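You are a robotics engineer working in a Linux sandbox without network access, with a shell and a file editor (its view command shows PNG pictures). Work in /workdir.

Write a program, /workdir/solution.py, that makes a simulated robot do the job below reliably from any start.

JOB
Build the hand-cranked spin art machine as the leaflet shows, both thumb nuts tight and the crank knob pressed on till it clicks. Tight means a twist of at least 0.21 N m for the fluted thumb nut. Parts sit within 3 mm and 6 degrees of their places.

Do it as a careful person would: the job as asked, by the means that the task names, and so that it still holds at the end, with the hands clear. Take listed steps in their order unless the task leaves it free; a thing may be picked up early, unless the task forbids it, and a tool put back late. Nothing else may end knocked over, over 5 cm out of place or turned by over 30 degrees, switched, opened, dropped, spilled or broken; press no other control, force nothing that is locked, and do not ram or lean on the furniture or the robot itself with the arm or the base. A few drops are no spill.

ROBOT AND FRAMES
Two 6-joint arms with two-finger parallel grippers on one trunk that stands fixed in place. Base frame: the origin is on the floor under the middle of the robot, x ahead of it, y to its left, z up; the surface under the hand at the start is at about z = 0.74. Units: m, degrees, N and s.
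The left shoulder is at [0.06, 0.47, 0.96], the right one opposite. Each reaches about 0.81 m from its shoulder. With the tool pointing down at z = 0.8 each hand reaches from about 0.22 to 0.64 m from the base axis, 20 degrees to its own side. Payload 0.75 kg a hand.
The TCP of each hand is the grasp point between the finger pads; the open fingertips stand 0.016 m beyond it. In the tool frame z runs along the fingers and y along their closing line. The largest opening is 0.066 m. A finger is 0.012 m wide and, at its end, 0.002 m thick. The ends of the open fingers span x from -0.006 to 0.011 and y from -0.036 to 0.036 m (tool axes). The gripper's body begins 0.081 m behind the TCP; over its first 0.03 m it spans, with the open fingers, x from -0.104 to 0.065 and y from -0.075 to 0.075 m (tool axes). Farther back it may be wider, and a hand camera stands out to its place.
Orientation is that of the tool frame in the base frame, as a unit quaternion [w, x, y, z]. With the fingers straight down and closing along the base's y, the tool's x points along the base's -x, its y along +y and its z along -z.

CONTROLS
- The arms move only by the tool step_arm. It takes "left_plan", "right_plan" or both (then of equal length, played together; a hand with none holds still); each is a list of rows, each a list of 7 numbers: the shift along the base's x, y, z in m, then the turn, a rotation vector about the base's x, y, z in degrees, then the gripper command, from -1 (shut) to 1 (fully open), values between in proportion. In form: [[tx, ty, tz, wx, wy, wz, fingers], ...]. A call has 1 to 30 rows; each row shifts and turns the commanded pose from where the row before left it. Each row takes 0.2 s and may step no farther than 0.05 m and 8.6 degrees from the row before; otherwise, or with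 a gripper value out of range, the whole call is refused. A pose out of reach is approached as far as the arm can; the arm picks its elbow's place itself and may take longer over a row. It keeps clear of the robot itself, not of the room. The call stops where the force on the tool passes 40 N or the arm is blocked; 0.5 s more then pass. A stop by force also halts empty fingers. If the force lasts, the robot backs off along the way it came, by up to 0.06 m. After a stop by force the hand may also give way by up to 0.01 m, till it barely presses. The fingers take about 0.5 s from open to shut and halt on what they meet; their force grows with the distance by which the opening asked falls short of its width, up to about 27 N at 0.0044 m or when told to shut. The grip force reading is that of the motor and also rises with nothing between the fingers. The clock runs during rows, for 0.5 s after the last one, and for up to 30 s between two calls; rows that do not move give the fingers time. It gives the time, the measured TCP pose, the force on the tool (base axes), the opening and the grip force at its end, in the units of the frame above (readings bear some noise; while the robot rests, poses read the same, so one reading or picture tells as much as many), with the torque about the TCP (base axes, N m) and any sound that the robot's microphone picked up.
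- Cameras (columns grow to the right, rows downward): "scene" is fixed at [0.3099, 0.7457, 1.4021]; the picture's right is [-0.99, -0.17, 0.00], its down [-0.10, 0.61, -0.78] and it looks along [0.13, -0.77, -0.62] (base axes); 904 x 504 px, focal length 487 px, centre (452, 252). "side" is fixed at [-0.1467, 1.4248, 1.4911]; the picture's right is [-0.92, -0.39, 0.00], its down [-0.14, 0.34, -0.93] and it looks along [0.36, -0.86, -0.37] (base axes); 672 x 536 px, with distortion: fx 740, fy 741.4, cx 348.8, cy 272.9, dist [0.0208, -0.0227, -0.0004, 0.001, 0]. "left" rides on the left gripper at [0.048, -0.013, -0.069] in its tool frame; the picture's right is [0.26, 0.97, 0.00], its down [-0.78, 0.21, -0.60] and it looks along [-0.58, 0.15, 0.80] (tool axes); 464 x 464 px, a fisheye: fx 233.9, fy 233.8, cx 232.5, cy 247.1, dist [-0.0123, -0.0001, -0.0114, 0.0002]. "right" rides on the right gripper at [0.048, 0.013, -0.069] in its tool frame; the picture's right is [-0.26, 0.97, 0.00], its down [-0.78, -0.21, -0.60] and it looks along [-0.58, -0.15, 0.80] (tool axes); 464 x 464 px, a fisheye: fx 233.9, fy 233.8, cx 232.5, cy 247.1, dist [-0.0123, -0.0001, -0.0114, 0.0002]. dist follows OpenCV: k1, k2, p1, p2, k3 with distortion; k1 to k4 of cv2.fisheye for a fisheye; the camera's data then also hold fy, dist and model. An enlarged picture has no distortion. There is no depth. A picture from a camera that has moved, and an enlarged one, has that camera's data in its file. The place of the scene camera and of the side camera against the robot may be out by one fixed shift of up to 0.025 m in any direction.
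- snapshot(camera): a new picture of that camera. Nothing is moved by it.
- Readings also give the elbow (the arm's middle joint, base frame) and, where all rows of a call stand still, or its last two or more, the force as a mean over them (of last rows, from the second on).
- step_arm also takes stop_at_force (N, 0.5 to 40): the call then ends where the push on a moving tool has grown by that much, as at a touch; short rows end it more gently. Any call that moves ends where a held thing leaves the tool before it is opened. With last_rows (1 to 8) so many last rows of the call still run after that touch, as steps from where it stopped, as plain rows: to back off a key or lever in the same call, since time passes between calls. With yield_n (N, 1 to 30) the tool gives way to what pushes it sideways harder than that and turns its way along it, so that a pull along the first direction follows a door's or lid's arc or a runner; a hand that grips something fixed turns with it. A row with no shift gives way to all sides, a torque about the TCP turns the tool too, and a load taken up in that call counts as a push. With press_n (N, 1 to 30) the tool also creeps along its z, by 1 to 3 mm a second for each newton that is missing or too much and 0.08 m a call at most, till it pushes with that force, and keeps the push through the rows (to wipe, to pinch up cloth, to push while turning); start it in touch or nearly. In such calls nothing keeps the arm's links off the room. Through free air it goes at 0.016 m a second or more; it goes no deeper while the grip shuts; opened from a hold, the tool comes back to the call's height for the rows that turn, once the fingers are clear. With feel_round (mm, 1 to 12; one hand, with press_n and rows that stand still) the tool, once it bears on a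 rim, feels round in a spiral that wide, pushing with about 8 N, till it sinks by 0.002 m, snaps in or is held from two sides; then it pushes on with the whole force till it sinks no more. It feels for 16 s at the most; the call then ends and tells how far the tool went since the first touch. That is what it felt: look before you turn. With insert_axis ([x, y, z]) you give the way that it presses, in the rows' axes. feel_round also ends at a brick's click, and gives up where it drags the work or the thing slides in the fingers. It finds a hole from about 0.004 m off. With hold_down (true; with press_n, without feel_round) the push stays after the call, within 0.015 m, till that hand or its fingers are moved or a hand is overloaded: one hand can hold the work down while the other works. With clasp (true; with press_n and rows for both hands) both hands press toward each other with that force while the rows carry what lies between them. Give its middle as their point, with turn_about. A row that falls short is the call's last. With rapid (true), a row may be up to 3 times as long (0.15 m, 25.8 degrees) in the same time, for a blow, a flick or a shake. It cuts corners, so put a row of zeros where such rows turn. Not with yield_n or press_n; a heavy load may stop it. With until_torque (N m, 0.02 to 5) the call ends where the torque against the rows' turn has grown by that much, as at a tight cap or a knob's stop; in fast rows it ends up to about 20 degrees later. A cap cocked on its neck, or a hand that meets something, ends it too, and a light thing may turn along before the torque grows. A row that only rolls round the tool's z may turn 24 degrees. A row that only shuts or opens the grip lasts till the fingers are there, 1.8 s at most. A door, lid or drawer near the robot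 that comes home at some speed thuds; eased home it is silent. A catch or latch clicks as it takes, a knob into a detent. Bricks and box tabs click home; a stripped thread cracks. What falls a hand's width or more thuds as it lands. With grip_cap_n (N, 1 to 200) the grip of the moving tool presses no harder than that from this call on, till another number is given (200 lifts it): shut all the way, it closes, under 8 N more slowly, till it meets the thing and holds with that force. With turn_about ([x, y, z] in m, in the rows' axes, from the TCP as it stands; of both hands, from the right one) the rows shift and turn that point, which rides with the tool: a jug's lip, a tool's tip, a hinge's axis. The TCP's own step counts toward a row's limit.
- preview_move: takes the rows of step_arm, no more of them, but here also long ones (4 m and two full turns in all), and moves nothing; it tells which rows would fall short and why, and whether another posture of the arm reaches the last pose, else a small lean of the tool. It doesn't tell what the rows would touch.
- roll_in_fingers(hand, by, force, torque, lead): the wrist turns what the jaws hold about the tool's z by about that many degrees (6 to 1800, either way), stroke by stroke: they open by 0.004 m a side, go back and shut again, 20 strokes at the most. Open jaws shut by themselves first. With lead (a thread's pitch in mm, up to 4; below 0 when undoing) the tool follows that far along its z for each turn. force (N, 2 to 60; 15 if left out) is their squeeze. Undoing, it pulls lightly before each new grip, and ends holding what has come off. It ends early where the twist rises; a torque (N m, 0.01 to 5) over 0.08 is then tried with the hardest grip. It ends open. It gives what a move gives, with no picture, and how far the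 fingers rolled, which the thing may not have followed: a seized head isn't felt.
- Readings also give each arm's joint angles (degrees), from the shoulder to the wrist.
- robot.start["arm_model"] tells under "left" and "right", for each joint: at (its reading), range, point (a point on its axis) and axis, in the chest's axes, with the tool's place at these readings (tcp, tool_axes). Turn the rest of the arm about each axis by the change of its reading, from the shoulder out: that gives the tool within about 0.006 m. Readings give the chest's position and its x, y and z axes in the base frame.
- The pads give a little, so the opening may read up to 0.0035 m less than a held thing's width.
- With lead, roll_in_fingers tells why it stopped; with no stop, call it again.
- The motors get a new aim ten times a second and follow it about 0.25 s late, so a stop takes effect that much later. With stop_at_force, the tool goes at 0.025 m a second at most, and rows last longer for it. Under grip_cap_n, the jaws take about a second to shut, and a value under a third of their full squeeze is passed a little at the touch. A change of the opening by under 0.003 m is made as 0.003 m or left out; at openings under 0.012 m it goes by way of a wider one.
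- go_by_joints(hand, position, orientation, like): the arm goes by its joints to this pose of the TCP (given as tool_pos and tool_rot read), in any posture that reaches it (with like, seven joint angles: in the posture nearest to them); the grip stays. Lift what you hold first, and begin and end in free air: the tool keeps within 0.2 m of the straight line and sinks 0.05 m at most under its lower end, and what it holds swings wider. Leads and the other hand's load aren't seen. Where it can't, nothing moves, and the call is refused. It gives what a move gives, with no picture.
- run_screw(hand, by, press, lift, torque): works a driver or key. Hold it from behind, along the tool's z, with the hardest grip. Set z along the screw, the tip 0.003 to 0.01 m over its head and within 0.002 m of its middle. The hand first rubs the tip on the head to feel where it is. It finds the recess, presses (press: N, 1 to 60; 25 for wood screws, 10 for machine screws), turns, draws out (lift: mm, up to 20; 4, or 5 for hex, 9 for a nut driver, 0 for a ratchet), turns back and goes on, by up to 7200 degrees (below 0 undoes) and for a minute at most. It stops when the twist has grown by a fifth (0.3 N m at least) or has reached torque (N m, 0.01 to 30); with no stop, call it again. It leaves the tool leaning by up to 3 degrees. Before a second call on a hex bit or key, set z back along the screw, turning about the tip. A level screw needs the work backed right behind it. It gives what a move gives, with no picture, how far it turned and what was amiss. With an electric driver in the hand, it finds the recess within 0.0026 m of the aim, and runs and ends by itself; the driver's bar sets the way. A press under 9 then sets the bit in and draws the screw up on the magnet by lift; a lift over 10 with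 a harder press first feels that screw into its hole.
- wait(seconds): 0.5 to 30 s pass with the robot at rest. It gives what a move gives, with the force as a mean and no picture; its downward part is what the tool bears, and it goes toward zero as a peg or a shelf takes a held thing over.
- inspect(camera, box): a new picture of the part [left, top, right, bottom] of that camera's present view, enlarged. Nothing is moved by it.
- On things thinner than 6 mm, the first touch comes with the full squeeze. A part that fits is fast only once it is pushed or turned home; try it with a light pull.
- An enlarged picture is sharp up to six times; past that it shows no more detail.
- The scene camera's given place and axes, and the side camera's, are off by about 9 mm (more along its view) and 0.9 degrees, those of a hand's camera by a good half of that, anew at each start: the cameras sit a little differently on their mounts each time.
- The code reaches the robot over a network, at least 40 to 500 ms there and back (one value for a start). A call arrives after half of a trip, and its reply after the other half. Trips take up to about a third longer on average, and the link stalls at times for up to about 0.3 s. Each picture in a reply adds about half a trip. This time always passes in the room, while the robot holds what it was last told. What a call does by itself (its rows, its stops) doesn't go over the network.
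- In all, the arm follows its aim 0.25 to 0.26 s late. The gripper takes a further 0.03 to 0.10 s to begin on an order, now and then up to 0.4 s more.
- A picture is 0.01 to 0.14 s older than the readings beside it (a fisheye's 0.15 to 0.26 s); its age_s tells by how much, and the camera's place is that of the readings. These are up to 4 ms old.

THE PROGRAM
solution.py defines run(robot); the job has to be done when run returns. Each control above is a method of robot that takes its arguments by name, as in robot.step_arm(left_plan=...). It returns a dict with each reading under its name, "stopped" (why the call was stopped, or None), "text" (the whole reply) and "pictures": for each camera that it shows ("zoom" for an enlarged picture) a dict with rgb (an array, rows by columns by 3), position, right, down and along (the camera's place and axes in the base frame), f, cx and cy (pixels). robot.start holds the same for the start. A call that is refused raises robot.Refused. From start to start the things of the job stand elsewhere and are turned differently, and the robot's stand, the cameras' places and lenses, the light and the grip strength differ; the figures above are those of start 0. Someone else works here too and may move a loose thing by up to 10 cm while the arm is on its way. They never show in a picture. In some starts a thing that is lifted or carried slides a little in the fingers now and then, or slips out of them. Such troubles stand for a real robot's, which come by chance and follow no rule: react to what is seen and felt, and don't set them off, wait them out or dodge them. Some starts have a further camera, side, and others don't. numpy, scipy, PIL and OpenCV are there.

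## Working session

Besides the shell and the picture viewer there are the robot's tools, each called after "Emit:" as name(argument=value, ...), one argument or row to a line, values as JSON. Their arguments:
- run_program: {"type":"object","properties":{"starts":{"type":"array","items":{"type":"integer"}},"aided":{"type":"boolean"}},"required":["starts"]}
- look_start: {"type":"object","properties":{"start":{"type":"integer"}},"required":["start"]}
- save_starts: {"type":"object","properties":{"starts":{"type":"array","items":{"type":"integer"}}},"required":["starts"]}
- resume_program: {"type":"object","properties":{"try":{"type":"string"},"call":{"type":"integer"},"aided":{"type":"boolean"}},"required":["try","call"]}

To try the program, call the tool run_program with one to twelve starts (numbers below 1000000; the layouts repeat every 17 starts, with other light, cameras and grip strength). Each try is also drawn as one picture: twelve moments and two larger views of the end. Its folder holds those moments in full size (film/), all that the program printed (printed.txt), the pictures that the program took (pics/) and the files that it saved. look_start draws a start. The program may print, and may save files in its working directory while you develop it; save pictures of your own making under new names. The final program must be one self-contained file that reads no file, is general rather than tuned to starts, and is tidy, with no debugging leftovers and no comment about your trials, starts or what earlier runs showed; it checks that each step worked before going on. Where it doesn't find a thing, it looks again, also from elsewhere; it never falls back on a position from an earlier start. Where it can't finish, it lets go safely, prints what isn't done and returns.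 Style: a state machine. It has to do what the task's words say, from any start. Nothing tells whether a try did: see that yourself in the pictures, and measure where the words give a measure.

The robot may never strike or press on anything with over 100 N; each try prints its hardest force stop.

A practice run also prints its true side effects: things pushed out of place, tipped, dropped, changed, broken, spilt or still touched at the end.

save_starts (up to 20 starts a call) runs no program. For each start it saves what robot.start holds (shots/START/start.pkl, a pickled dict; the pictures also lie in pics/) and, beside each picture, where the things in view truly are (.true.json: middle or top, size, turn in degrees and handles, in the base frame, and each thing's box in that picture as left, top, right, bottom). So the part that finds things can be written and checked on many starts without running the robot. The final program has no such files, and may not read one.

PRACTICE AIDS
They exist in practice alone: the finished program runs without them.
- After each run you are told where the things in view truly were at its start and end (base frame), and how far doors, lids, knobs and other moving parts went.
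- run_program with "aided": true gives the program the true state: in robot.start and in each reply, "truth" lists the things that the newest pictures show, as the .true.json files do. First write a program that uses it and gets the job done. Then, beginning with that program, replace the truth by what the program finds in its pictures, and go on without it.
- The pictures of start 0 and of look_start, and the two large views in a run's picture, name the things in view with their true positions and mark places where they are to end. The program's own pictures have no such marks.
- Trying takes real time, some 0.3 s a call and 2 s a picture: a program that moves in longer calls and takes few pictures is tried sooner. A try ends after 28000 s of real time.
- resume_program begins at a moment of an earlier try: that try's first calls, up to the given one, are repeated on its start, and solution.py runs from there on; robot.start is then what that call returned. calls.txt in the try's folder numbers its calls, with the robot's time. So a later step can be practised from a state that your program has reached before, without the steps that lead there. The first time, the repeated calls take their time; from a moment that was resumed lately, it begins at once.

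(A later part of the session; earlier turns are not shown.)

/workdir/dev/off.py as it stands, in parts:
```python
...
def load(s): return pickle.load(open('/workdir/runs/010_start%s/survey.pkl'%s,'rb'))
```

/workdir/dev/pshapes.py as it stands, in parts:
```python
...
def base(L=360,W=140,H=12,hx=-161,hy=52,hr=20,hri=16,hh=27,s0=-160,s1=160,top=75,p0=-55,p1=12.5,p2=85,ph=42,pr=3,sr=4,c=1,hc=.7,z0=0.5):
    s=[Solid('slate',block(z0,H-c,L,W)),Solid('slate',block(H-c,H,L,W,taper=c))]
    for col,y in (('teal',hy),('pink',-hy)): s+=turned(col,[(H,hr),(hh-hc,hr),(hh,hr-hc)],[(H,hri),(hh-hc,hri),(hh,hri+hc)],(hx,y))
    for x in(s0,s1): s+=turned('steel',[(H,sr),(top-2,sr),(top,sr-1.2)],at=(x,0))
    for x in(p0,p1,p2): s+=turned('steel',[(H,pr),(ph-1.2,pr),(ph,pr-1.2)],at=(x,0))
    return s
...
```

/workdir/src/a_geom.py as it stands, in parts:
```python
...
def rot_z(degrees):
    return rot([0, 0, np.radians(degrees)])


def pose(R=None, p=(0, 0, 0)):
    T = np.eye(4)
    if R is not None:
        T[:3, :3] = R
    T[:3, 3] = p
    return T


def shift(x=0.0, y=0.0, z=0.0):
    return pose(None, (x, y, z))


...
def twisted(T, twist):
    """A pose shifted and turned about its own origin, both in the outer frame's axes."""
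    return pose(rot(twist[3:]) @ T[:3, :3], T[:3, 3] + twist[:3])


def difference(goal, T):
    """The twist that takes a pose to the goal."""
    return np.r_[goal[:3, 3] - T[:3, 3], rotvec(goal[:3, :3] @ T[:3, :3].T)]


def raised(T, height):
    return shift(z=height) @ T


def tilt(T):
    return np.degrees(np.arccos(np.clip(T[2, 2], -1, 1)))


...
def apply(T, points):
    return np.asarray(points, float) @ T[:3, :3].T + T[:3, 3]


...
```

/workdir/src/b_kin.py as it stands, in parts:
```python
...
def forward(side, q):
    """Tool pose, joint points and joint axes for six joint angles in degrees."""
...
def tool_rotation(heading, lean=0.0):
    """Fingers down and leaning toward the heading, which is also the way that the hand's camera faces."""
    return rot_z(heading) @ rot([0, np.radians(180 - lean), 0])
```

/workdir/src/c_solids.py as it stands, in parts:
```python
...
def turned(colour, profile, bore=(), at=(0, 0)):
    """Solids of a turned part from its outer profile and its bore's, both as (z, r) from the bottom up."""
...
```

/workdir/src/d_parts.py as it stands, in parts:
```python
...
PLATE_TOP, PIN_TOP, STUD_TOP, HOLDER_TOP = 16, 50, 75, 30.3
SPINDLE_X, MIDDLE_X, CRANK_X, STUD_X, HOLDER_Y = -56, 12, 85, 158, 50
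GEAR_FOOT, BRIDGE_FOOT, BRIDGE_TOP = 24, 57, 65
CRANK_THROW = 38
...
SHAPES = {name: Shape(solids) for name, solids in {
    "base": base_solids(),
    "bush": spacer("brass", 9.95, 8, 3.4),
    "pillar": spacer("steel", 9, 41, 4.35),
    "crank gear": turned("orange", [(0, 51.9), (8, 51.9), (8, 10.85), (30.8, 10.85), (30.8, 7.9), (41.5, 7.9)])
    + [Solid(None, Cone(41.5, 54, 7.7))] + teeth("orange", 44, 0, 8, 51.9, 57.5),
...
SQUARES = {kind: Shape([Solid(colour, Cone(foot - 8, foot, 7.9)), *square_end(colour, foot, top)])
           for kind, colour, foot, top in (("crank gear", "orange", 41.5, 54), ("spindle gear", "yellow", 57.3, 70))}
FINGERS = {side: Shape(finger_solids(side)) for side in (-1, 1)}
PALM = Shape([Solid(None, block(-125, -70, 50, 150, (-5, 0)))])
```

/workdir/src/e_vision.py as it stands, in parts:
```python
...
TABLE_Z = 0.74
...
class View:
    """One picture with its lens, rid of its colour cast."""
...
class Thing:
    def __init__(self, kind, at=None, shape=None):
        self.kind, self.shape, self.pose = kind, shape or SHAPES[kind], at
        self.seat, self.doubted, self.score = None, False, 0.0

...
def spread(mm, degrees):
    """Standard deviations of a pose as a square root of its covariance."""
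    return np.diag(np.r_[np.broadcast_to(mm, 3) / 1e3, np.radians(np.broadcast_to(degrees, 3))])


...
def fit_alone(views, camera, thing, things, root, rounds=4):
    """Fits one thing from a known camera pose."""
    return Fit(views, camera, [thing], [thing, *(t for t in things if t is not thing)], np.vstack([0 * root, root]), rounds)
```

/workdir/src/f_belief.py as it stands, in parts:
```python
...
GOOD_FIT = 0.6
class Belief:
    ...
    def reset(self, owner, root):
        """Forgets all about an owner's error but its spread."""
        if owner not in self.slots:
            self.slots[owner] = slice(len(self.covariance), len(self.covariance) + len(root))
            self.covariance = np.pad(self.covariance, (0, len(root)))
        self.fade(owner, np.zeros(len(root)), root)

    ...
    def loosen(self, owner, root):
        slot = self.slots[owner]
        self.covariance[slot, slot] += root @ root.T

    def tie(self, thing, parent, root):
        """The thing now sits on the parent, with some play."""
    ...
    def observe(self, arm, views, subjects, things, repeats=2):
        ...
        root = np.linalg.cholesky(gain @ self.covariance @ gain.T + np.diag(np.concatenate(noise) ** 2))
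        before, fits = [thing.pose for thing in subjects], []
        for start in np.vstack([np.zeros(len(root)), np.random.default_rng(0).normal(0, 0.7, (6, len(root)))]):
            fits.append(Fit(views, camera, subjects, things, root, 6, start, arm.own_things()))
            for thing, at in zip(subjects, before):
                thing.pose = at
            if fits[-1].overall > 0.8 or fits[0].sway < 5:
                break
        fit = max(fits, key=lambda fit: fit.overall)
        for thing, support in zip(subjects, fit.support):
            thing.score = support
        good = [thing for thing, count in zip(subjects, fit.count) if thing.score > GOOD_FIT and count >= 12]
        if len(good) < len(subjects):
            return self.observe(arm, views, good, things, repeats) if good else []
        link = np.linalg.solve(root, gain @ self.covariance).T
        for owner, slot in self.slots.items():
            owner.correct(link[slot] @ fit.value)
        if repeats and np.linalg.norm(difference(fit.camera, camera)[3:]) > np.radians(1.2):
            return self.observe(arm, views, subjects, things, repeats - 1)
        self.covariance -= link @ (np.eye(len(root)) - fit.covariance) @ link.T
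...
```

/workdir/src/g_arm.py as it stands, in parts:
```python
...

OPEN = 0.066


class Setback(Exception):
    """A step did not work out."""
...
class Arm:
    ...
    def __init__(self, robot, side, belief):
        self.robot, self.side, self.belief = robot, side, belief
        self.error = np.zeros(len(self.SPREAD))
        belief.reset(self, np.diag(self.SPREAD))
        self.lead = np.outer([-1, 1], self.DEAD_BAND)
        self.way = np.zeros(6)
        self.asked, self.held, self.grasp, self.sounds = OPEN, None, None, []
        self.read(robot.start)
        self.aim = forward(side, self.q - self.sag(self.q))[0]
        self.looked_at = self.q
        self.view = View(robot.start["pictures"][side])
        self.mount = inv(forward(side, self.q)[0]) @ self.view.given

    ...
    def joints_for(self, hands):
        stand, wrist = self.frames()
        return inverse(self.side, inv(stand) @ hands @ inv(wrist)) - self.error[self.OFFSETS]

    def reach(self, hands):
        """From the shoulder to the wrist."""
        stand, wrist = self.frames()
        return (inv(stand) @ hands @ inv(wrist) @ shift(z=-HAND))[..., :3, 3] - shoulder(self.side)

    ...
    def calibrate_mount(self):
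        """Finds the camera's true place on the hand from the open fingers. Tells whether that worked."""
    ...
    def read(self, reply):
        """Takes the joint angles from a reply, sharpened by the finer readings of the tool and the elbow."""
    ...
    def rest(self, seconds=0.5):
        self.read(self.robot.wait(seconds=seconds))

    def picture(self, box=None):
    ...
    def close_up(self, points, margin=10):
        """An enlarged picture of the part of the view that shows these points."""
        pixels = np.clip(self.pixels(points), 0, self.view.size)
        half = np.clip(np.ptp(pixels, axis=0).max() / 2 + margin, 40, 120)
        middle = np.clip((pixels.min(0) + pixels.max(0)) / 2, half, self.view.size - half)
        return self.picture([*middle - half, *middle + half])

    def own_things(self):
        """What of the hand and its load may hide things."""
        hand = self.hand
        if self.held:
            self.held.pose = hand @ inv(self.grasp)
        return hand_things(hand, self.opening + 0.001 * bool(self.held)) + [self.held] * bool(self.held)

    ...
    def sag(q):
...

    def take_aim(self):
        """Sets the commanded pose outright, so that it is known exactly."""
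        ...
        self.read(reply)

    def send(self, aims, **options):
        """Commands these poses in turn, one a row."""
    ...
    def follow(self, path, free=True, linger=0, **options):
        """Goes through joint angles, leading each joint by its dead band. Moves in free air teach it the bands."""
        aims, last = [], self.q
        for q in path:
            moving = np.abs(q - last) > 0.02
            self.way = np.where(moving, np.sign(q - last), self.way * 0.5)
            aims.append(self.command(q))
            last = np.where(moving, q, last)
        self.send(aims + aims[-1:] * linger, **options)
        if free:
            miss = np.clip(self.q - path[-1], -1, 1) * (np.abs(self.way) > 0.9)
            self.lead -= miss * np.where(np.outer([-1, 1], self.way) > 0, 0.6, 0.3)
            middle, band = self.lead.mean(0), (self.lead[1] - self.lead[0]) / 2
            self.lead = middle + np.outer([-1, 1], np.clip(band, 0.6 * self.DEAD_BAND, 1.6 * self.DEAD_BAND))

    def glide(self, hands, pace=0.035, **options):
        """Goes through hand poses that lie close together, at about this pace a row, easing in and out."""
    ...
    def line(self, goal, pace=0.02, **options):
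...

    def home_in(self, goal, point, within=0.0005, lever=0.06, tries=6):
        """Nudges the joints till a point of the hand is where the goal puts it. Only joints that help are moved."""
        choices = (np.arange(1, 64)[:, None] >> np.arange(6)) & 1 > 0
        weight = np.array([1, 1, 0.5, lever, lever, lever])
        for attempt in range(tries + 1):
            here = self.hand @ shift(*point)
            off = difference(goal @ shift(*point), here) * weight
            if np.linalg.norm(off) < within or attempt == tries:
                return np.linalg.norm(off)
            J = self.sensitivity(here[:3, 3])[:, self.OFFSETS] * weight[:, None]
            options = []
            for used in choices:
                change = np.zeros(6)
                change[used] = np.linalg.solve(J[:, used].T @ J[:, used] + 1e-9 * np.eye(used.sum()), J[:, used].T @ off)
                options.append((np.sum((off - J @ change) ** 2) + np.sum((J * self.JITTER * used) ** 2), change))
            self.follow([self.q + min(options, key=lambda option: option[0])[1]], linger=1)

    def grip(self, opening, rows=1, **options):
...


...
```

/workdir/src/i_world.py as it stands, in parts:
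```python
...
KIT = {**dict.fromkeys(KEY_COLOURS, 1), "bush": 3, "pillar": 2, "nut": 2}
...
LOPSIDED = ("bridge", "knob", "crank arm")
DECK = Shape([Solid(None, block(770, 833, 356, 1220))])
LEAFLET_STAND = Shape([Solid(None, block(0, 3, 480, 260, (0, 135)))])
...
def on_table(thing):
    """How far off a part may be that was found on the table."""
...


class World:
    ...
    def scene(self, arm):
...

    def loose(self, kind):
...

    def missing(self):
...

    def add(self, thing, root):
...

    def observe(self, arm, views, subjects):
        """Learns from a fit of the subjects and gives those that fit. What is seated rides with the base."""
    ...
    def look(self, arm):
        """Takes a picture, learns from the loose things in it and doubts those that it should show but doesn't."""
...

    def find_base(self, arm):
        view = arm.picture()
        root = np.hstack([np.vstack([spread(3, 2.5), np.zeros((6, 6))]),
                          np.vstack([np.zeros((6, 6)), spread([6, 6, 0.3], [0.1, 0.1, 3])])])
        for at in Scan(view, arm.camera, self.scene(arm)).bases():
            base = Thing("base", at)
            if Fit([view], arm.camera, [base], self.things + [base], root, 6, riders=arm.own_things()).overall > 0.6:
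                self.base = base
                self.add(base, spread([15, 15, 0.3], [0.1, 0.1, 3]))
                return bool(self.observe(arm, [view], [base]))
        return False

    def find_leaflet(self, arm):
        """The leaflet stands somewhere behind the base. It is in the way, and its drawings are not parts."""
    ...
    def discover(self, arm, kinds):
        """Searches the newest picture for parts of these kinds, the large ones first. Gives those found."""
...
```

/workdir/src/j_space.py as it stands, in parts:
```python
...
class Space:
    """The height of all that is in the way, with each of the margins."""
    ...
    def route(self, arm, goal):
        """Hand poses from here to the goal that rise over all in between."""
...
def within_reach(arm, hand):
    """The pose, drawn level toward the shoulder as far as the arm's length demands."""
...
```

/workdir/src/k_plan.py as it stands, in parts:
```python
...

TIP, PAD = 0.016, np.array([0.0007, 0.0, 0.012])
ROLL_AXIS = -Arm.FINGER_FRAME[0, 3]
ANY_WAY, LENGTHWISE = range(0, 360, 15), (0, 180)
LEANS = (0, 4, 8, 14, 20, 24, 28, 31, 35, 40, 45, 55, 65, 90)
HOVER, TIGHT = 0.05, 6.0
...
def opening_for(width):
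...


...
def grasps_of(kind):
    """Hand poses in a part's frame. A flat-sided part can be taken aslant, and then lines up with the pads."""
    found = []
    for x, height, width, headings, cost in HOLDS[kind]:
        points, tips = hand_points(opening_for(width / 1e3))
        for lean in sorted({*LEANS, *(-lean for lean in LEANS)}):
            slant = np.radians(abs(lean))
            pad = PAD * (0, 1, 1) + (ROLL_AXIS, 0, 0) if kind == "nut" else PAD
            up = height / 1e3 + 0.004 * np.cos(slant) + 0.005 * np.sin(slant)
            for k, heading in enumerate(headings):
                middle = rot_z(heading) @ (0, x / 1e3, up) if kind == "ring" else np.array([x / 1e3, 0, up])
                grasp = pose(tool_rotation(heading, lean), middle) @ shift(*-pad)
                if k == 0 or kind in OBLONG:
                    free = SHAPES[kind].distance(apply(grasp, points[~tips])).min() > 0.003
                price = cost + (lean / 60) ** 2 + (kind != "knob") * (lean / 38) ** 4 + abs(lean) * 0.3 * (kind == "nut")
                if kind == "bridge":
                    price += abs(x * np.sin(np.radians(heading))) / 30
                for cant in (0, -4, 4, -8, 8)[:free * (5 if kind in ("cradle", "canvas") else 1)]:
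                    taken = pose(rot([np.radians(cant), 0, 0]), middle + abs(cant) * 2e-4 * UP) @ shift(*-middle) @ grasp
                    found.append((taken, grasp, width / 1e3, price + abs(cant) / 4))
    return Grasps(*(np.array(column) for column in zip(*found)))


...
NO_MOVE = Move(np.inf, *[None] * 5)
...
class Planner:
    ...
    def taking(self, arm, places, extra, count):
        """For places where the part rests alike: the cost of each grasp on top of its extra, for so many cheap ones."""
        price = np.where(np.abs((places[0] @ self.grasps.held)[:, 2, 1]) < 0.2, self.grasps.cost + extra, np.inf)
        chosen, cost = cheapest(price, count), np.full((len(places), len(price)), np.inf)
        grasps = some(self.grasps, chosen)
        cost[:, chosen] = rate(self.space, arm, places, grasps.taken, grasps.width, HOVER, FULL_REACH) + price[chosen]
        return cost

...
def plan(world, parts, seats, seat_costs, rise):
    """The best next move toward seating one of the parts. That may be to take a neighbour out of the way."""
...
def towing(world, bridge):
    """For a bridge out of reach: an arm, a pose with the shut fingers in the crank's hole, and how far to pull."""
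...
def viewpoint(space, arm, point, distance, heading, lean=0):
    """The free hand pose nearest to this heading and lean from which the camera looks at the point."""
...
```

```bash
cd /workdir; python - <<'E'
p='/workdir/src/k_plan.py'
s=open(p).read()
s=s.replace("45, 55, 65, 90)","45, 55, 65, 75, 90, 105, 120)").replace("[:, 2, 1]) < 0.2,","[:, 2, 1]) < 0.3,")
s=s.replace("(kind != \"knob\") * (lean / 38) ** 4 +","(kind != \"knob\") * min(lean / 38, 1.3, key=abs) ** 4 +")
s=s.replace("price = cost + (lean / 60) ** 2 + (kind != \"knob\") * min(lean / 38, 1.3, key=abs) ** 4 +","price = cost + min(abs(lean) / 60, 1) ** 2 + min(abs(lean) / 38, 1.3) ** 4 * (kind != \"knob\") \\\n                    +")
s=s.replace("abs(lean) * 0.3 * (kind == \"nut\")","min(abs(lean) * 0.3, 4) * (kind == \"nut\")")
open(p,'w').write(s)

p='/workdir/src/g_arm.py'
s=open(p).read()
s=s.replace("        if free:\n            miss","        if free and np.linalg.norm(self.reach(self.hand)) < 0.592:\n            miss")
s=s.replace("def home_in(self, goal, point, within=0.0005, lever=0.06, tries=6):","def home_in(self, goal, point, within=0.0005, lever=0.06, tries=6, **options):")
s=s.replace("            options = []\n","            offers = []\n").replace("options.append((np.sum","offers.append((np.sum")
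s=s.replace("self.follow([self.q + min(options, key=lambda option: option[0])[1]], linger=1)","self.follow([self.q + min(offers, key=lambda offer: offer[0])[1]], linger=1, **options)")
s=s.replace("np.sum((J * self.JITTER * used) ** 2), change))","np.sum((J * self.JITTER * used) ** 2)\n                               + 1e-7 * change @ change, change))")
s=s.replace("J[:, used].T @ J[:, used] + 1e-9 * np.eye","J[:, used].T @ J[:, used] + 1e-7 * np.eye")
s=s.replace("self.asked, self.held, self.grasp, self.sounds = OPEN, None, None, []","self.asked, self.held, self.grasp, self.parked = OPEN, None, None, False")
open(p,'w').write(s)

p='/workdir/src/e_vision.py'
s=open(p).read()
s=s.replace("self.seat, self.doubted, self.score = None, False, 0.0","self.seat, self.doubted, self.score, self.square = None, False, 0.0, 0.0")
open(p,'w').write(s)

p='/workdir/src/f_belief.py'
s=open(p).read()
s=s.replace("if thing.score > GOOD_FIT and count >= 12]","if thing.score > GOOD_FIT + 0.12 * (fit.sway > 12) and count >= 12]")
s=s.replace("        fit = max(fits, key=lambda fit: fit.overall)\n","        fit = max(fits, key=lambda fit: fit.overall)\n")
open(p,'w').write(s)

p='/workdir/src/i_world.py'
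s=open(p).read()
s=s.replace('''    def find_base(self, arm):''','''    def confirm(self, arm, part, points):
        """Takes a close look at these points of a loose part. Tells whether it is there, and learns how it lies."""
        views = [arm.view, arm.close_up(points)]
        others = [thing for thing in self.scene(arm) if thing is not part]
        if part.kind in LOPSIDED:
            about = part.middle if part.kind != "bridge" else part.pose[:3, 3]
            tries = [Thing(part.kind, pose(rot_z(angle), about) @ shift(*-about) @ part.pose) for angle in (0, 180)]
            scores = [fit_alone(views, arm.camera, thing, others, on_table(thing)).overall for thing in tries]
            if scores[1] > max(scores[0] + 0.03, GOOD_FIT):
                part.pose, part.doubted = tries[1].pose, False
                self.belief.reset(part, on_table(part) / 2)
        part.doubted = part.doubted or not self.observe(arm, views, [part])
        return not part.doubted

    def find_square(self, arm, gear):
        """Finds how the square end of a gear's shaft is turned. Tells whether that worked."""
        tries = [Thing("square", gear.pose @ pose(rot_z(angle)), SQUARES[gear.kind]) for angle in range(0, 90, 15)]
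        view, others = arm.close_up(tries[0].points), [thing for thing in self.scene(arm) if thing is not gear]
        fit = max((fit_alone([view], arm.camera, thing, others, spread(1, [0.3, 0.3, 6])) for thing in tries),
                  key=lambda fit: fit.overall)
        gear.square = yaw(inv(gear.pose) @ fit.subjects[0].pose)
        return fit.overall > GOOD_FIT

    def check_hold(self, arm, views):
        """Measures how the part sits in the fingers. Tells whether that worked."""
        hand, part, things = arm.hand, arm.held, self.scene(arm)
        axes = np.kron(np.eye(2), hand[:3, :3])
        axes[:3, 3:] = np.cross(hand[:3, :3].T, part.pose[:3, 3] - apply(hand, PAD)).T
        for root in (spread([2, 0.7, 2], [1.5, 3, 2.5]), spread([5, 1, 5], [3, 10, 6])):
            again = Thing(part.kind, part.pose)
            part.score = fit_alone(views, arm.camera, again, [t for t in things if t is not part], axes @ root, 5).overall
            if part.score > GOOD_FIT:
                arm.grasp = inv(again.pose) @ hand
                return True
        return False

    def settle(self):
        """After a touch the base may have shifted, and what is seated with it."""
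        self.belief.loosen(self.base, spread([0.7, 0.7, 0], [0, 0, 0.2]))
        for thing in self.certain:
            if thing.seat is not None:
                self.belief.tie(thing, self.base, spread(0.5, [0.3, 0.3, 0.2 if thing.kind == "bridge" else 4]))

    def find_base(self, arm):''')
open(p,'w').write(s)
p='/workdir/src/k_plan.py'
s=open(p).read()
s=s.replace("TIP, PAD = 0.016, np.array([0.0007, 0.0, 0.012])\n","")
open(p,'w').write(s)
p='/workdir/src/g_arm.py'
s=open(p).read()
s=s.replace("OPEN = 0.066\n","OPEN, TIP, PAD = 0.066, 0.016, np.array([0.0007, 0.0, 0.012])\n")
open(p,'w').write(s)
E
cat > src/l_task.py <<'E'
from k_plan import *


# ---------------------------------------------------------------- the job

# A part, what it goes on, its seat there (mm), the heights over the seat at which it meets a guide (mm),
# and the angle after which it looks the same again if it is to lie in line with the base.
Step = collections.namedtuple("Step", "kind support seat entries period")
STEPS = (*(Step("bush", "base", (x, 0, PLATE_TOP), (34,), 0) for x in (CRANK_X, MIDDLE_X, SPINDLE_X)),
         Step("crank gear", "base", (CRANK_X, 0, GEAR_FOOT), (26,), 90),
         Step("double gear", "base", (MIDDLE_X, 0, GEAR_FOOT), (26,), 0),
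         Step("spindle gear", "base", (SPINDLE_X, 0, GEAR_FOOT), (26,), 90),
         *(Step("pillar", "base", (x, 0, PLATE_TOP), (59,), 0) for x in (STUD_X, -STUD_X)),
         Step("bridge", "base", (0, 0, BRIDGE_FOOT), (37, 21), 0),
         *(Step("nut", "base", (x, 0, BRIDGE_TOP), (10,), 0) for x in (STUD_X, -STUD_X)),
         Step("teal bottle", "base", (-STUD_X, HOLDER_Y, PLATE_TOP), (14.3,), 0),
         Step("pink bottle", "base", (-STUD_X, -HOLDER_Y, PLATE_TOP), (14.3,), 0),
         Step("bowl", "bridge", (SPINDLE_X, 0, 8), (12,), 0),
         Step("cradle", "spindle gear", (0, 0, 57.3), (12.7,), 180),
         Step("canvas", "cradle", (0, 0, 17), (7,), 0),
         Step("ring", "bowl", (0, 0, 43.6), (8.4,), 0),
         Step("crank arm", "crank gear", (0, 0, 41.5), (12.5,), 360),
         Step("knob", "crank arm", (CRANK_THROW, 0, 9.7), (18.1,), 0))
TURNS = {"bridge": (0,), "cradle": (0, 90, 180, 270), "canvas": (0, 180), "crank arm": (0, 90, 180, 270)}
LANDMARKS = ("bridge", "bowl", "ring")
PATIENCE = 12


class Builder:
    """The state machine. Each state is a method that gives the next state, or None at the end."""

    def __init__(self, robot):
        self.robot, self.world = robot, World(robot)
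        self.arm = self.move = None
        self.done, self.tries, self.scouted = 0, collections.Counter(), False

    def run(self, state):
        while state:
            try:
                state = state()
            except (Setback, self.robot.Refused) as setback:
                self.trouble, state = setback, self.recover

    @property
    def step(self):
        return STEPS[min(self.done, len(STEPS) - 1)]

    @property
    def support(self):
        return next(thing for thing in self.world.things if thing.kind == self.step.support)

    def count(self, what):
        self.tries[what] += 1
        return self.tries[what]

    # -- getting about

    def travel(self, arm, goal):
        for other in self.world.arms.values():
            if other is not arm:
                self.park(other)
        self.arm, arm.parked = arm, False
        arm.glide(Space(self.world).route(arm, goal))

    def park(self, arm):
        if not arm.parked:
            arm.glide(Space(self.world).route(arm, pose(tool_rotation(0), (0.25, 0.42 * SIDES[arm.side], 1.03))))
            arm.parked = True

    def view(self, arm, point, distance, heading=0, lean=0):
        """Brings the arm's camera to look at a point. Tells whether it can get there."""
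        goal = viewpoint(Space(self.world), arm, point, distance, heading, lean)
        if goal is not None:
            arm.asked = OPEN
            self.travel(arm, goal)
            arm.rest()
        return goal is not None

    def nearer_arm(self, point):
        return self.world.arms["left" if point[1] > 0 else "right"]

    # -- finding things

    def calibrate(self):
        """Each arm learns its errors from its own fingers and from the base."""
        world = self.world
        for arm in world.arms.values():
            arm.take_aim()
        for side, arm in world.arms.items():
            for x, y in ((0.43, 0.1), (0.43, -0.1), (0.35, 0.25), (0.5, 0.0), (0.35, -0.25)):
                if self.view(arm, (x, y * SIDES[side], TABLE_Z), 0.33, -15 * SIDES[side]) and arm.calibrate_mount() \
                        and (world.base in world.look(arm) if world.base else world.find_base(arm)):
                    break
            else:
                raise Setback("the base is not to be seen")
            for heading, lean, distance in ((-60, 15, 0.3), (15, 25, 0.27)):
                if self.view(arm, world.base.middle + (0, 0.05 * SIDES[side], 0), distance, heading * SIDES[side], lean):
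                    world.look(arm)
        return self.survey

    def vantages(self, wander=0.0):
        grid = np.array([(x, side * y, 0) for side in (-1, 1) for x, y in ((-0.1, 0.12), (0.15, 0.12), (0.15, 0.42), (-0.1, 0.42))])
        random = np.random.default_rng(self.count("vantages"))
        return [(self.world.base.pose[:3, 3] + offset + wander * random.uniform(-1, 1, 3) * (0.07, 0.12, 0),
                 wander * random.uniform(-70, 70)) for offset in grid]

    def scan(self, point, heading, distance, kinds):
        world, arm = self.world, self.nearer_arm(point)
        if self.view(arm, point, distance, heading):
            world.look(arm)
            if not world.leaflet:
                world.find_leaflet(arm)
            world.discover(arm, kinds or world.missing())

    def survey(self):
        for point, heading in self.vantages():
            self.scan(point, heading, 0.3, KIT)
        for point, heading in self.vantages(1.0):
            if self.world.missing():
                self.scan(point, heading, 0.25, None)
        return self.choose

    def search(self):
        """Looks for the part that is due, first round where it was, and from new places each time."""
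        world, kind = self.world, self.step.kind
        if self.count("search") > 5:
            raise Setback(f"the {kind} is not to be found")
        if self.tries["search"] > 1:
            world.fallen.add(kind)
        places = self.vantages(1.0)
        for lost in [thing for thing in world.things if thing.kind == kind and thing.doubted][-1:]:
            places.sort(key=lambda place: np.linalg.norm(place[0] - lost.middle))
            places = [(lost.middle, heading) for _, heading in places[:2]] + places
        for point, heading in places:
            if not world.loose(kind):
                self.scan(point, heading, 0.24, None)
        return self.choose

    def scout(self):
        """Looks at the square that the next part goes on."""
        gear = self.support
        top = apply(gear.pose, (0, 0, self.step.seat[2] / 1e3))
        for arm in sorted(self.world.arms.values(), key=lambda arm: -top[1] * SIDES[arm.side]):
            for heading in (-30, 15):
                if self.view(arm, top, 0.16, heading * SIDES[arm.side], 10):
                    self.world.observe(arm, [arm.picture()], self.landmarks())
                    self.scouted = self.world.find_square(arm, gear)
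                    if self.scouted:
                        return self.choose
        raise Setback(f"the square on the {gear.kind} is not to be seen")

    def landmarks(self):
        return [self.world.base] + [thing for thing in self.world.certain if thing.seat is not None and thing.kind not in SQUARES
                                    and thing.kind in (*LANDMARKS, self.step.support)]

    # -- choosing

    def seats(self, part):
        """The poses in which the part is in its place, and what it costs that they are out of line with the base."""
        step, support = self.step, self.support
        place = apply(support.pose, np.array(step.seat) / 1e3)
        angles = yaw(support.pose) + support.square + np.array(TURNS.get(step.kind, ANY_WAY), float)
        half = (step.period or 360) / 2
        askew = np.abs((angles - yaw(self.world.base.pose) + half) % (2 * half) - half) * bool(step.period)
        return np.array([pose(rot_z(angle - part.square), place) for angle in angles]), np.minimum(askew / 15, 1) + askew / 90

    def best_move(self):
        parts = self.world.loose(self.step.kind)
        return plan(self.world, parts, *self.seats(parts[0]), self.step.entries[0] / 1e3 + 0.015)

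    def choose(self):
        if self.done == len(STEPS):
            return self.finish
        kind = self.step.kind
        if not self.world.loose(kind):
            return self.search
        if self.step.support in SQUARES and not self.scouted:
            return self.scout
        self.move = self.best_move()
        if kind == "bridge" and self.move.cost > 7 and self.count("tow") <= 2:
            return self.tow
        if self.move is NO_MOVE:
            for part in self.world.loose(kind):
                part.doubted = True
            raise Setback(f"the {kind} can't be taken")
        return self.approach

    # -- fetching

    def hover(self, arm, part, grasp):
        """Goes over a part and looks whether it is still there."""
        self.travel(arm, within_reach(arm, raised(part.pose @ grasp, HOVER)))
        arm.rest()
        self.world.look(arm)
        there = self.world.confirm(arm, part, self.round_pad(part, grasp))
        if not there:
            self.world.fallen |= {part.kind} if self.count("gone") > 1 else set()
            self.world.discover(arm, self.world.missing())
        return there

    @staticmethod
    def round_pad(part, grasp):
        points = part.points
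        return points[np.linalg.norm(points - apply(part.pose @ grasp, PAD), axis=1) < 0.065]

    def approach(self):
        move = self.move
        arm, part = move.arm, move.part
        arm.asked = opening_for(move.grasp.width)
        if not self.hover(arm, part, move.grasp.taken):
            return self.choose
        if part.kind in SQUARES and tilt(part.pose) < 20:
            self.world.find_square(arm, part)
        self.move = self.best_move() if self.world.loose(self.step.kind) else NO_MOVE
        if self.move.part is not part or self.move.arm is not arm:
            return self.choose if self.count("rethink") < PATIENCE else self.give_up
        off = difference(raised(part.pose @ self.move.grasp.taken, HOVER), arm.hand)
        arm.asked = opening_for(self.move.grasp.width)
        if np.linalg.norm(off[:2]) > 0.012 or np.linalg.norm(off[3:]) > 0.15:
            if not self.hover(arm, part, self.move.grasp.taken):
                return self.choose
        return self.take

    def reach_down(self, arm, part, grasp):
        """Lowers the fingers to a pose on the part, with a last look on the way."""
        arm.home_in(within_reach(arm, raised(part.pose @ grasp, HOVER)), PAD, 0.003, tries=2)
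        arm.line(raised(part.pose @ grasp, 0.012), 0.015)
        arm.rest()
        arm.picture()
        if not self.world.confirm(arm, part, self.round_pad(part, grasp)):
            raise Setback(f"the {part.kind} is not where it was")
        goal = part.pose @ grasp
        arm.line(raised(goal, 0.004), 0.006)
        arm.home_in(raised(goal, 0.004), PAD, 0.0012, 0.03, 3)
        arm.line(goal, 0.004, free=False)
        arm.home_in(goal, PAD, 0.0015, 0.03, 1, free=False)

    def take(self):
        arm, part, grasp = self.arm, self.move.part, self.move.grasp
        self.reach_down(arm, part, grasp.taken)
        arm.grip(0)
        if not self.grips():
            self.world.belief.reset(part, on_table(part))
            raise Setback(f"the fingers missed the {part.kind}")
        self.world.things.remove(part)
        arm.held, arm.grasp = part, grasp.held
        arm.line(within_reach(arm, raised(arm.hand, 0.015)), 0.008, free=False)
        arm.rest()
        self.look_at_hold()
        return self.carry

    def grips(self):
        return -0.006 < self.arm.opening - self.move.grasp.width < 0.003

    def look_at_hold(self, *also):
        arm = self.arm
        if not self.grips():
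            raise Setback(f"the {arm.held.kind} has slipped")
        arm.own_things()
        views = [arm.picture(), arm.close_up(np.vstack([self.round_pad(arm.held, arm.grasp), *also]))]
        self.world.check_hold(arm, views)
        return views

    def tow(self):
        """Pulls the bridge nearer by a finger in its hole."""
        bridge = self.world.loose("bridge")[0]
        way = towing(self.world, bridge)
        if way:
            arm, hook, pull = way
            arm.asked = 0.02
            turned_before = bridge.pose[:3, 0]
            if self.hover(arm, bridge, hook) and turned_before @ bridge.pose[:3, 0] > 0.9:
                arm.grip(0)
                self.reach_down(arm, bridge, hook)
                bridge.pose = bridge.pose @ shift(x=pull)
                self.world.belief.reset(bridge, spread([8, 8, 0.3], [0.3, 0.3, 4]))
                arm.line(bridge.pose @ hook, 0.01, free=False)
                arm.line(bridge.pose @ shift(x=-0.004) @ hook, free=False)
                arm.line(raised(arm.hand, HOVER), free=False)
                arm.asked = OPEN
                self.hover(arm, bridge, hook)
        return self.choose

    # -- placing

    @property
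    def goal(self):
        move = self.move
        return self.seats(move.part)[0][move.seat] if move.spot is None else move.spot

    def hand_over_goal(self, height):
        return raised(self.goal, height) @ self.arm.grasp

    def carry(self):
        height = self.step.entries[0] / 1e3 if self.move.spot is None else 0.0
        self.travel(self.arm, within_reach(self.arm, self.hand_over_goal(height + 0.012)))
        return self.insert if self.move.spot is None else self.set_down

    def sink(self, height, pace=0.005):
        """Lowers the part till its foot is so high over its goal. Gives how far short it stays."""
        self.arm.line(self.hand_over_goal(height), pace, free=False)
        return self.shortfall(height)

    def shortfall(self, height):
        return (self.arm.hand @ inv(self.arm.grasp))[2, 3] - self.goal[2, 3] - height

    def set_down(self):
        self.arm.rest()
        self.look_at_hold()
        self.sink(0.004)
        self.sink(-0.0015, 0.003)
        return self.release

    def line_up(self, entry):
        """Looks at the part and its seat, and brings the part's mouth right over its guide."""
        arm, world = self.arm, self.world
        arm.rest()
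        guide = apply(self.goal, np.outer((0, entry), UP))
        views = self.look_at_hold(guide)
        world.observe(arm, views, self.landmarks())
        arm.line(self.hand_over_goal(entry + 0.003), 0.006)
        mouth = inv(arm.grasp)[:3, 3]
        arm.home_in(self.hand_over_goal(entry + 0.003), mouth, lever=max(0.04, min(arm.held.shape.radius, 0.16)))

    def wiggle(self, height, radius, twist):
        """Presses the part down lightly while it circles and twists."""
        angles = np.linspace(0, 4 * np.pi, 25)
        sizes = np.minimum(np.minimum(angles, 4 * np.pi - angles) / np.pi * [[0.5]], 1)[0]
        goal, arm = raised(self.goal, height), self.arm
        path = [twisted(goal, size * np.array([radius * np.cos(a), radius * np.sin(a), 0, 0, 0, np.radians(twist) * np.sin(a)]))
                for a, size in zip(angles, sizes)]
        arm.follow(arm.joints_for(np.array(path) @ arm.grasp), free=False)
        return self.shortfall(height)

    def insert(self):
        step, arm = self.step, self.arm
        entries = [entry / 1e3 for entry in step.entries]
        for entry in entries:
            self.line_up(entry)
            if step.kind == "nut":
                self.sink(entry - 0.004, 0.003)
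                return self.tighten
            depth = max(entry - 0.009, -0.002)
            if self.sink(depth, 0.004) > 0.005 and self.wiggle(depth, 0.002, 4 * (step.kind in TURNS)) > 0.005:
                raise Setback(f"the {step.kind} does not go on")
        if step.kind == "knob":
            return self.release
        short = self.sink(-0.002, 0.008)
        for twist in (7, 14):
            if short > 0.0045:
                short = self.wiggle(-0.003, 0.001, twist * ("gear" in step.kind)) - 0.001
        if short > 0.0045:
            raise Setback(f"the {step.kind} does not go home")
        return self.release

    def let_go(self):
        """Opens the fingers and rises. The part is taken to stay where it was."""
        arm, part = self.arm, self.arm.held
        arm.own_things()
        arm.grip(opening_for(self.move.grasp.width))
        arm.held = None
        self.world.add(part, on_table(part))
        arm.line(within_reach(arm, raised(arm.hand, HOVER)), 0.012, free=False)

    def release(self):
        arm, part, goal = self.arm, self.arm.held, self.goal
        self.let_go()
        if self.move.spot is not None:
            part.pose = goal
            self.hover(arm, part, self.move.grasp.held)
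            return self.choose
        return self.press if part.kind == "knob" else self.check

    def tighten(self):
        arm, part = self.arm, self.arm.held
        for _ in range(4):
            reply = self.robot.roll_in_fingers(hand=arm.side, by=1800, force=15, torque=0.35, lead=1.25)
            arm.read(reply)
            if "twist" in reply["text"]:
                break
        arm.held, arm.asked = None, opening_for(self.move.grasp.width)
        self.world.add(part, on_table(part))
        self.withdraw()
        return self.check

    def withdraw(self):
        """Rises straight up from where the robot's own feeling left the hand."""
        arm = self.arm
        arm.aim = forward(arm.side, arm.q)[0]
        arm.send([raised(arm.aim, HOVER * k / 4) for k in range(1, 5)])
        arm.aim = forward(arm.side, arm.q - arm.sag(arm.q))[0]
        arm.take_aim()

    def press(self):
        return self.check

    def check(self):
        """Looks whether the part is in its seat. If it isn't, it counts as loose again."""
        arm, world, part, goal = self.arm, self.world, self.move.part, self.goal
        arm.rest()
        part.pose = goal
        world.settle()
        views = [arm.picture(), arm.close_up(self.round_pad(part, self.move.grasp.held))]
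        world.observe(arm, views, self.landmarks())
        part.pose = goal = self.goal
        part.score = fit_alone(views, arm.camera, part, world.scene(arm), spread([1, 1, 3], [2, 2, 8]), 5).overall
        off = difference(part.pose, goal)
        if part.score < GOOD_FIT or np.linalg.norm(off[:3]) > 0.0028 or tilt(part.pose) > 4:
            part.doubted = part.score < GOOD_FIT
            raise Setback(f"the {part.kind} is not in its seat")
        part.pose = pose(rot_z(yaw(part.pose)), (*part.pose[:2, 3], goal[2, 3]))
        part.seat = inv(world.base.pose) @ part.pose
        world.settle()
        self.done, self.tries, self.scouted = self.done + 1, collections.Counter(), False
        return self.choose

    # -- ends

    def recover(self):
        arm = self.arm
        if self.count("setback") > PATIENCE or self.tries["search"] > 5:
            return self.give_up
        if not self.world.base:
            return self.calibrate
        if arm.held and self.grips():
            arm.line(within_reach(arm, raised(arm.hand, 0.012)), 0.006, free=False)
            return self.carry
        if arm.held:
            arm.own_things()
            arm.held.doubted = True
            self.world.add(arm.held, on_table(arm.held))
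            self.world.fallen.add(arm.held.kind)
            arm.held = None
        arm.grip(max(arm.asked, opening_for(arm.opening)))
        self.withdraw()
        return self.choose

    def give_up(self):
        print("Not done:", ", ".join(step.kind for step in STEPS[self.done:]), f"({self.trouble})")
        return None

    def finish(self):
        for arm in self.world.arms.values():
            self.park(arm)
        return None


def run(robot):
    builder = Builder(robot)
    builder.run(builder.calibrate)
E
cat > dev/harness.py <<'E'
"""Dev harness: logging, checkpoints, resume. Settings in /workdir/dev/ctl.json: {"resume": [folder, n], "stop": done, "setbacks": n}"""
import sys,os,json,time,io,traceback; sys.path[:0]=['/workdir/src','/workdir/dev']
os.environ.setdefault('OMP_NUM_THREADS','1')
import pickle
import l_task, i_world, f_belief, e_vision, g_arm
from l_task import *
cv2.setNumThreads(1)
np.set_printoptions(precision=1,suppress=True,linewidth=250)
REG={**{'S'+k:v for k,v in SHAPES.items()},**{'Q'+k:v for k,v in SQUARES.items()},'F1':FINGERS[1],'F-1':FINGERS[-1],'palm':PALM,'deck':DECK,'stand':LEAFLET_STAND}
BACK={id(v):k for k,v in REG.items()}
class P(pickle.Pickler):
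    def persistent_id(s,o):
        if isinstance(o,Proxy): return 'robot'
        if isinstance(o,View): return ('view',o.white,o.size,o.f,o.middle,o.fisheye,getattr(o,'radii',None) if o.fisheye else None)
        return BACK.get(id(o))
class U(pickle.Unpickler):
    robot=None
    def persistent_load(s,k):
        if isinstance(k,tuple):
            v=View.__new__(View); _,v.white,v.size,v.f,v.middle,v.fisheye,v.radii=k; v.angles=np.linspace(0,1.45,3000); return v
        return s.robot if k=='robot' else REG[k]
def loadp(path,robot=None):
    u=U(open(path,'rb')); u.robot=robot; return u.load()
class Halt(Exception): pass
class Proxy:
    def __init__(s,r,n=0): s.r,s.n,s.start,s.Refused,s.t,s.texts=r,n,r.start,r.Refused,0,open('texts.txt','w')
    def __getattr__(s,k):
        f=getattr(s.r,k)
        def g(**a):
            s.n+=1
            try: r=f(**a)
            except s.Refused as e: log('REFUSED',k,e); raise
            s.t=r.get('t',s.t) or s.t
            for p in r.get('pictures',{}).values(): p['n']=s.n
            if 'truth' in r: s.truth=r['truth']
            if k not in('snapshot','inspect'):
                extra=' | '.join(l for l in r['text'].split('\n') if not l.startswith(('left_','right_','chest','t:')))
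                print(s.n,k,{x:y for x,y in a.items() if 'plan' not in x},extra,[(x,y) for x,y in r.items() if 'sound' in x],file=s.texts,flush=True)
                if r.get('stopped') or k=='roll_in_fingers' or 'press_n' in a or any(w in extra for w in('thud','click','crack')): log('  !',k,extra[:400])
            return r
        return g
LOG=None; R=None; FITS=[]
def log(*a): print('%d %.0fs'%(R.n,R.t),*a,file=LOG,flush=True)
def mm(x): return np.asarray(x)*1e3
def tw(x): return np.r_[x[:3]*1e3,np.degrees(x[3:])]
_v=View.__init__
def vinit(s,p,white=None): _v(s,p,white); s.n=p.get('n',0); s.meta={k:v for k,v in p.items() if k!='rgb'}
View.__init__=vinit
def snap(tag,views,camera,subjects,things):
    FITS.append(dict(n=R.n,tag=tag,views=[(v.n,v.meta,v.white) for v in views],camera=camera,sub=[(t.kind,t.pose,BACK.get(id(t.shape))) for t in subjects],things=[(t.kind,t.pose,BACK.get(id(t.shape))) for t in things if t not in subjects]))
def wrap(cls,name,after,before=None):
    f=getattr(cls,name)
    def g(s,*a,**k):
        b=before(s,*a,**k) if before else None
        r=f(s,*a,**k); after(s,r,b,*a,**k); return r
    setattr(cls,name,g)
def _obs(W,r,b,arm,views,subs):
    if subs:
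        log('  obs',arm.side[0],'d',tw(difference(arm.hand,b)),' '.join('%s%s:%.0f'%('' if t in r else '~',t.kind,t.score*100) for t in subs)); snap('obs',views,arm.camera,subs,W.scene(arm))
wrap(World,'observe',_obs,lambda W,arm,v,s:arm.hand)
def _hold(W,r,b,arm,views):
    d=difference(inv(arm.grasp),inv(b)); log('  hold',r,'%.0f'%(arm.held.score*100),'moved(tool)',tw(d),'open %.1f'%(arm.opening*1e3)); sc=W.scene(arm); snap('hold',views,arm.camera,[arm.held],sc)
wrap(World,'check_hold',_hold,lambda W,arm,v:arm.grasp)
wrap(World,'discover',lambda W,r,b,arm,k:log('  found',[(t.kind,round(t.score*100),tuple(np.round(t.pose[:2,3]*1e3).astype(int).tolist())) for t in r],'missing',W.missing()))
wrap(World,'find_square',lambda W,r,b,arm,g:log('  square',r,'%.1f'%g.square,'vs base %.1f'%((yaw(g.pose)+g.square-yaw(W.base.pose)+45)%90-45)))
wrap(World,'look',lambda W,r,b,arm:[log('  doubted',t.kind,mm(t.pose[:2,3])) for t in W.things if t.doubted and t not in b],lambda W,arm:[t for t in W.things if t.doubted])
wrap(World,'find_leaflet',lambda W,r,b,arm:log('  leaflet',W.leaflet and mm(W.leaflet.pose[:2,3]-W.base.pose[:2,3])))
wrap(Arm,'calibrate_mount',lambda a,r,b:log('  mount',r))
wrap(Arm,'home_in',lambda a,r,b,goal,point,*x,**k:R.n>b and log('  home %.1f in %d'%(r*1e3,R.n-b),tw(difference(a.hand@shift(*point),goal@shift(*point)))),lambda a,*x,**k:R.n)
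def off(B): return tw(difference(B.arm.hand@inv(B.arm.grasp),B.goal))
wrap(Builder,'sink',lambda B,r,b,h,*x:log('  sink to %.1f short %.1f'%(h*1e3,r*1e3),off(B),'F',B.arm.force))
wrap(Builder,'wiggle',lambda B,r,b,h,*x:log('  wiggle %.1f short %.1f'%(h*1e3,r*1e3),off(B),'F',B.arm.force))
def _mv(B,m,b):
    if m.part: log('  plan %.1f'%m.cost,m.arm.side,m.part.kind,mm(m.part.pose[:2,3]),'lean %.0f'%(180-tilt(m.part.pose@m.grasp.taken)),'seat' if m.spot is None else 'spot %s'%mm(m.spot[:2,3]),'cpu %.1f'%(time.process_time()-b))
wrap(Builder,'best_move',_mv,lambda B:time.process_time())
_fa=e_vision.fit_alone
def fa(views,camera,thing,things,root,rounds=4):
    b=thing.pose; r=_fa(views,camera,thing,things,root,rounds); log('  alone',thing.kind,'%.0f'%(r.overall*100),tw(difference(thing.pose,b))); snap('alone',views,camera,[thing],things); return r
l_task.fit_alone=fa
def run(robot):
    global LOG,R
    ctl=json.load(open('/workdir/dev/ctl.json')); LOG=open('log.txt','w'); os.makedirs('ck',exist_ok=True); R=Proxy(robot)
    if ctl.get('resume'):
        folder,n=ctl['resume']; R.n=n; B,name=loadp('/workdir/runs/%s/ck/%d.pkl'%(folder,n),R); state=getattr(B,name); exec(ctl.get('exec',''),globals(),{'B':B})
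        if ctl.get('state'): state=getattr(B,ctl['state'])
    else: B=Builder(R); state=B.calibrate
    setbacks=0; t0=time.time()
    try:
        while state:
            name=state.__name__
            if name in('choose','insert','tighten','press','release','take','survey','check','finish'): P(open('ck/%d.pkl'%R.n,'wb')).dump((B,name))
            if B.done>=ctl.get('stop',99) or setbacks>=ctl.get('setbacks',99): break
            log(name.upper(),B.done,B.step.kind)
            try: state=state()
            except (Setback,robot.Refused) as e:
                log('SETBACK',e); B.trouble,state=e,B.recover; setbacks+=1
    except Exception: log('CRASH',traceback.format_exc())
    log('END done',B.done,'real %.0f cpu %.0f'%(time.time()-t0,time.process_time())); pickle.dump(FITS,open('fits.pkl','wb'))
E
cat > solution.py <<'E'
import sys; sys.path[:0]=['/workdir/dev']
from harness import run
E
echo '{"stop":4,"setbacks":3}' > dev/ctl.json
cd dev; python -c "import harness"
```

```text
(no output)
```

Emit:
run_program(
  starts=[11],
)

```text
start 11: the program ran to its end; ended at 167 s after 115 calls; force stops 0; side effects: sa bush2 is still touched; picture: runs/012_start11/film.png
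truly, at the start (base frame, m): spin art base middle [0.384, 0.05, 0.777], turned -90.0 degrees; brass bush middle [0.283, 0.197, 0.744], turned 15.0 degrees; brass bush middle [0.212, 0.079, 0.744], turned -7.0 degrees; brass bush middle [0.272, 0.075, 0.744], turned -125.0 degrees; crank gear middle [0.546, -0.234, 0.767], turned -84.0 degrees; double gear middle [0.397, -0.319, 0.755], turned -89.0 degrees; spindle gear middle [0.482, -0.413, 0.775], turned 108.0 degrees; spacer pillar middle [0.225, 0.022, 0.76], turned 27.0 degrees; spacer pillar middle [0.347, -0.228, 0.76], turned -146.0 degrees; bridge bar middle [0.543, 0.051, 0.75], turned -89.0 degrees; spin paint bottle middle [0.234, -0.479, 0.784], turned -9.0 degrees; spin paint bottle middle [0.563, -0.414, 0.784], turned 140.0 degrees; splash bowl middle [0.327, 0.381, 0.766], turned -87.0 degrees; canvas cradle middle [0.356, -0.505, 0.752], turned 21.0 degrees; mini canvas middle [0.275, -0.339, 0.748], turned 44.0 degrees; guard ring middle [0.558, 0.433, 0.748], turned 66.0 degrees
truly, at the end (base frame, m): spin art base middle [0.384, 0.05, 0.777], turned -90.0 degrees; brass bush middle [0.283, 0.197, 0.744], turned 15.0 degrees; brass bush middle [0.212, 0.079, 0.744], turned -7.0 degrees; brass bush middle [0.384, -0.035, 0.768], turned -59.0 degrees; crank gear middle [0.546, -0.234, 0.767], turned -84.0 degrees; double gear middle [0.397, -0.319, 0.755], turned -89.0 degrees; spindle gear middle [0.482, -0.413, 0.775], turned 108.0 degrees; spacer pillar middle [0.225, 0.022, 0.76], turned 27.0 degrees; spacer pillar middle [0.347, -0.228, 0.76], turned -146.0 degrees; bridge bar middle [0.543, 0.051, 0.75], turned -89.0 degrees; spin paint bottle middle [0.234, -0.479, 0.784], turned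 -9.0 degrees; spin paint bottle middle [0.563, -0.414, 0.784], turned 140.0 degrees; splash bowl middle [0.327, 0.381, 0.766], turned -87.0 degrees; canvas cradle middle [0.356, -0.505, 0.752], turned 21.0 degrees; mini canvas middle [0.275, -0.339, 0.748], turned 44.0 degrees; guard ring middle [0.558, 0.433, 0.748], turned 66.0 degrees
```

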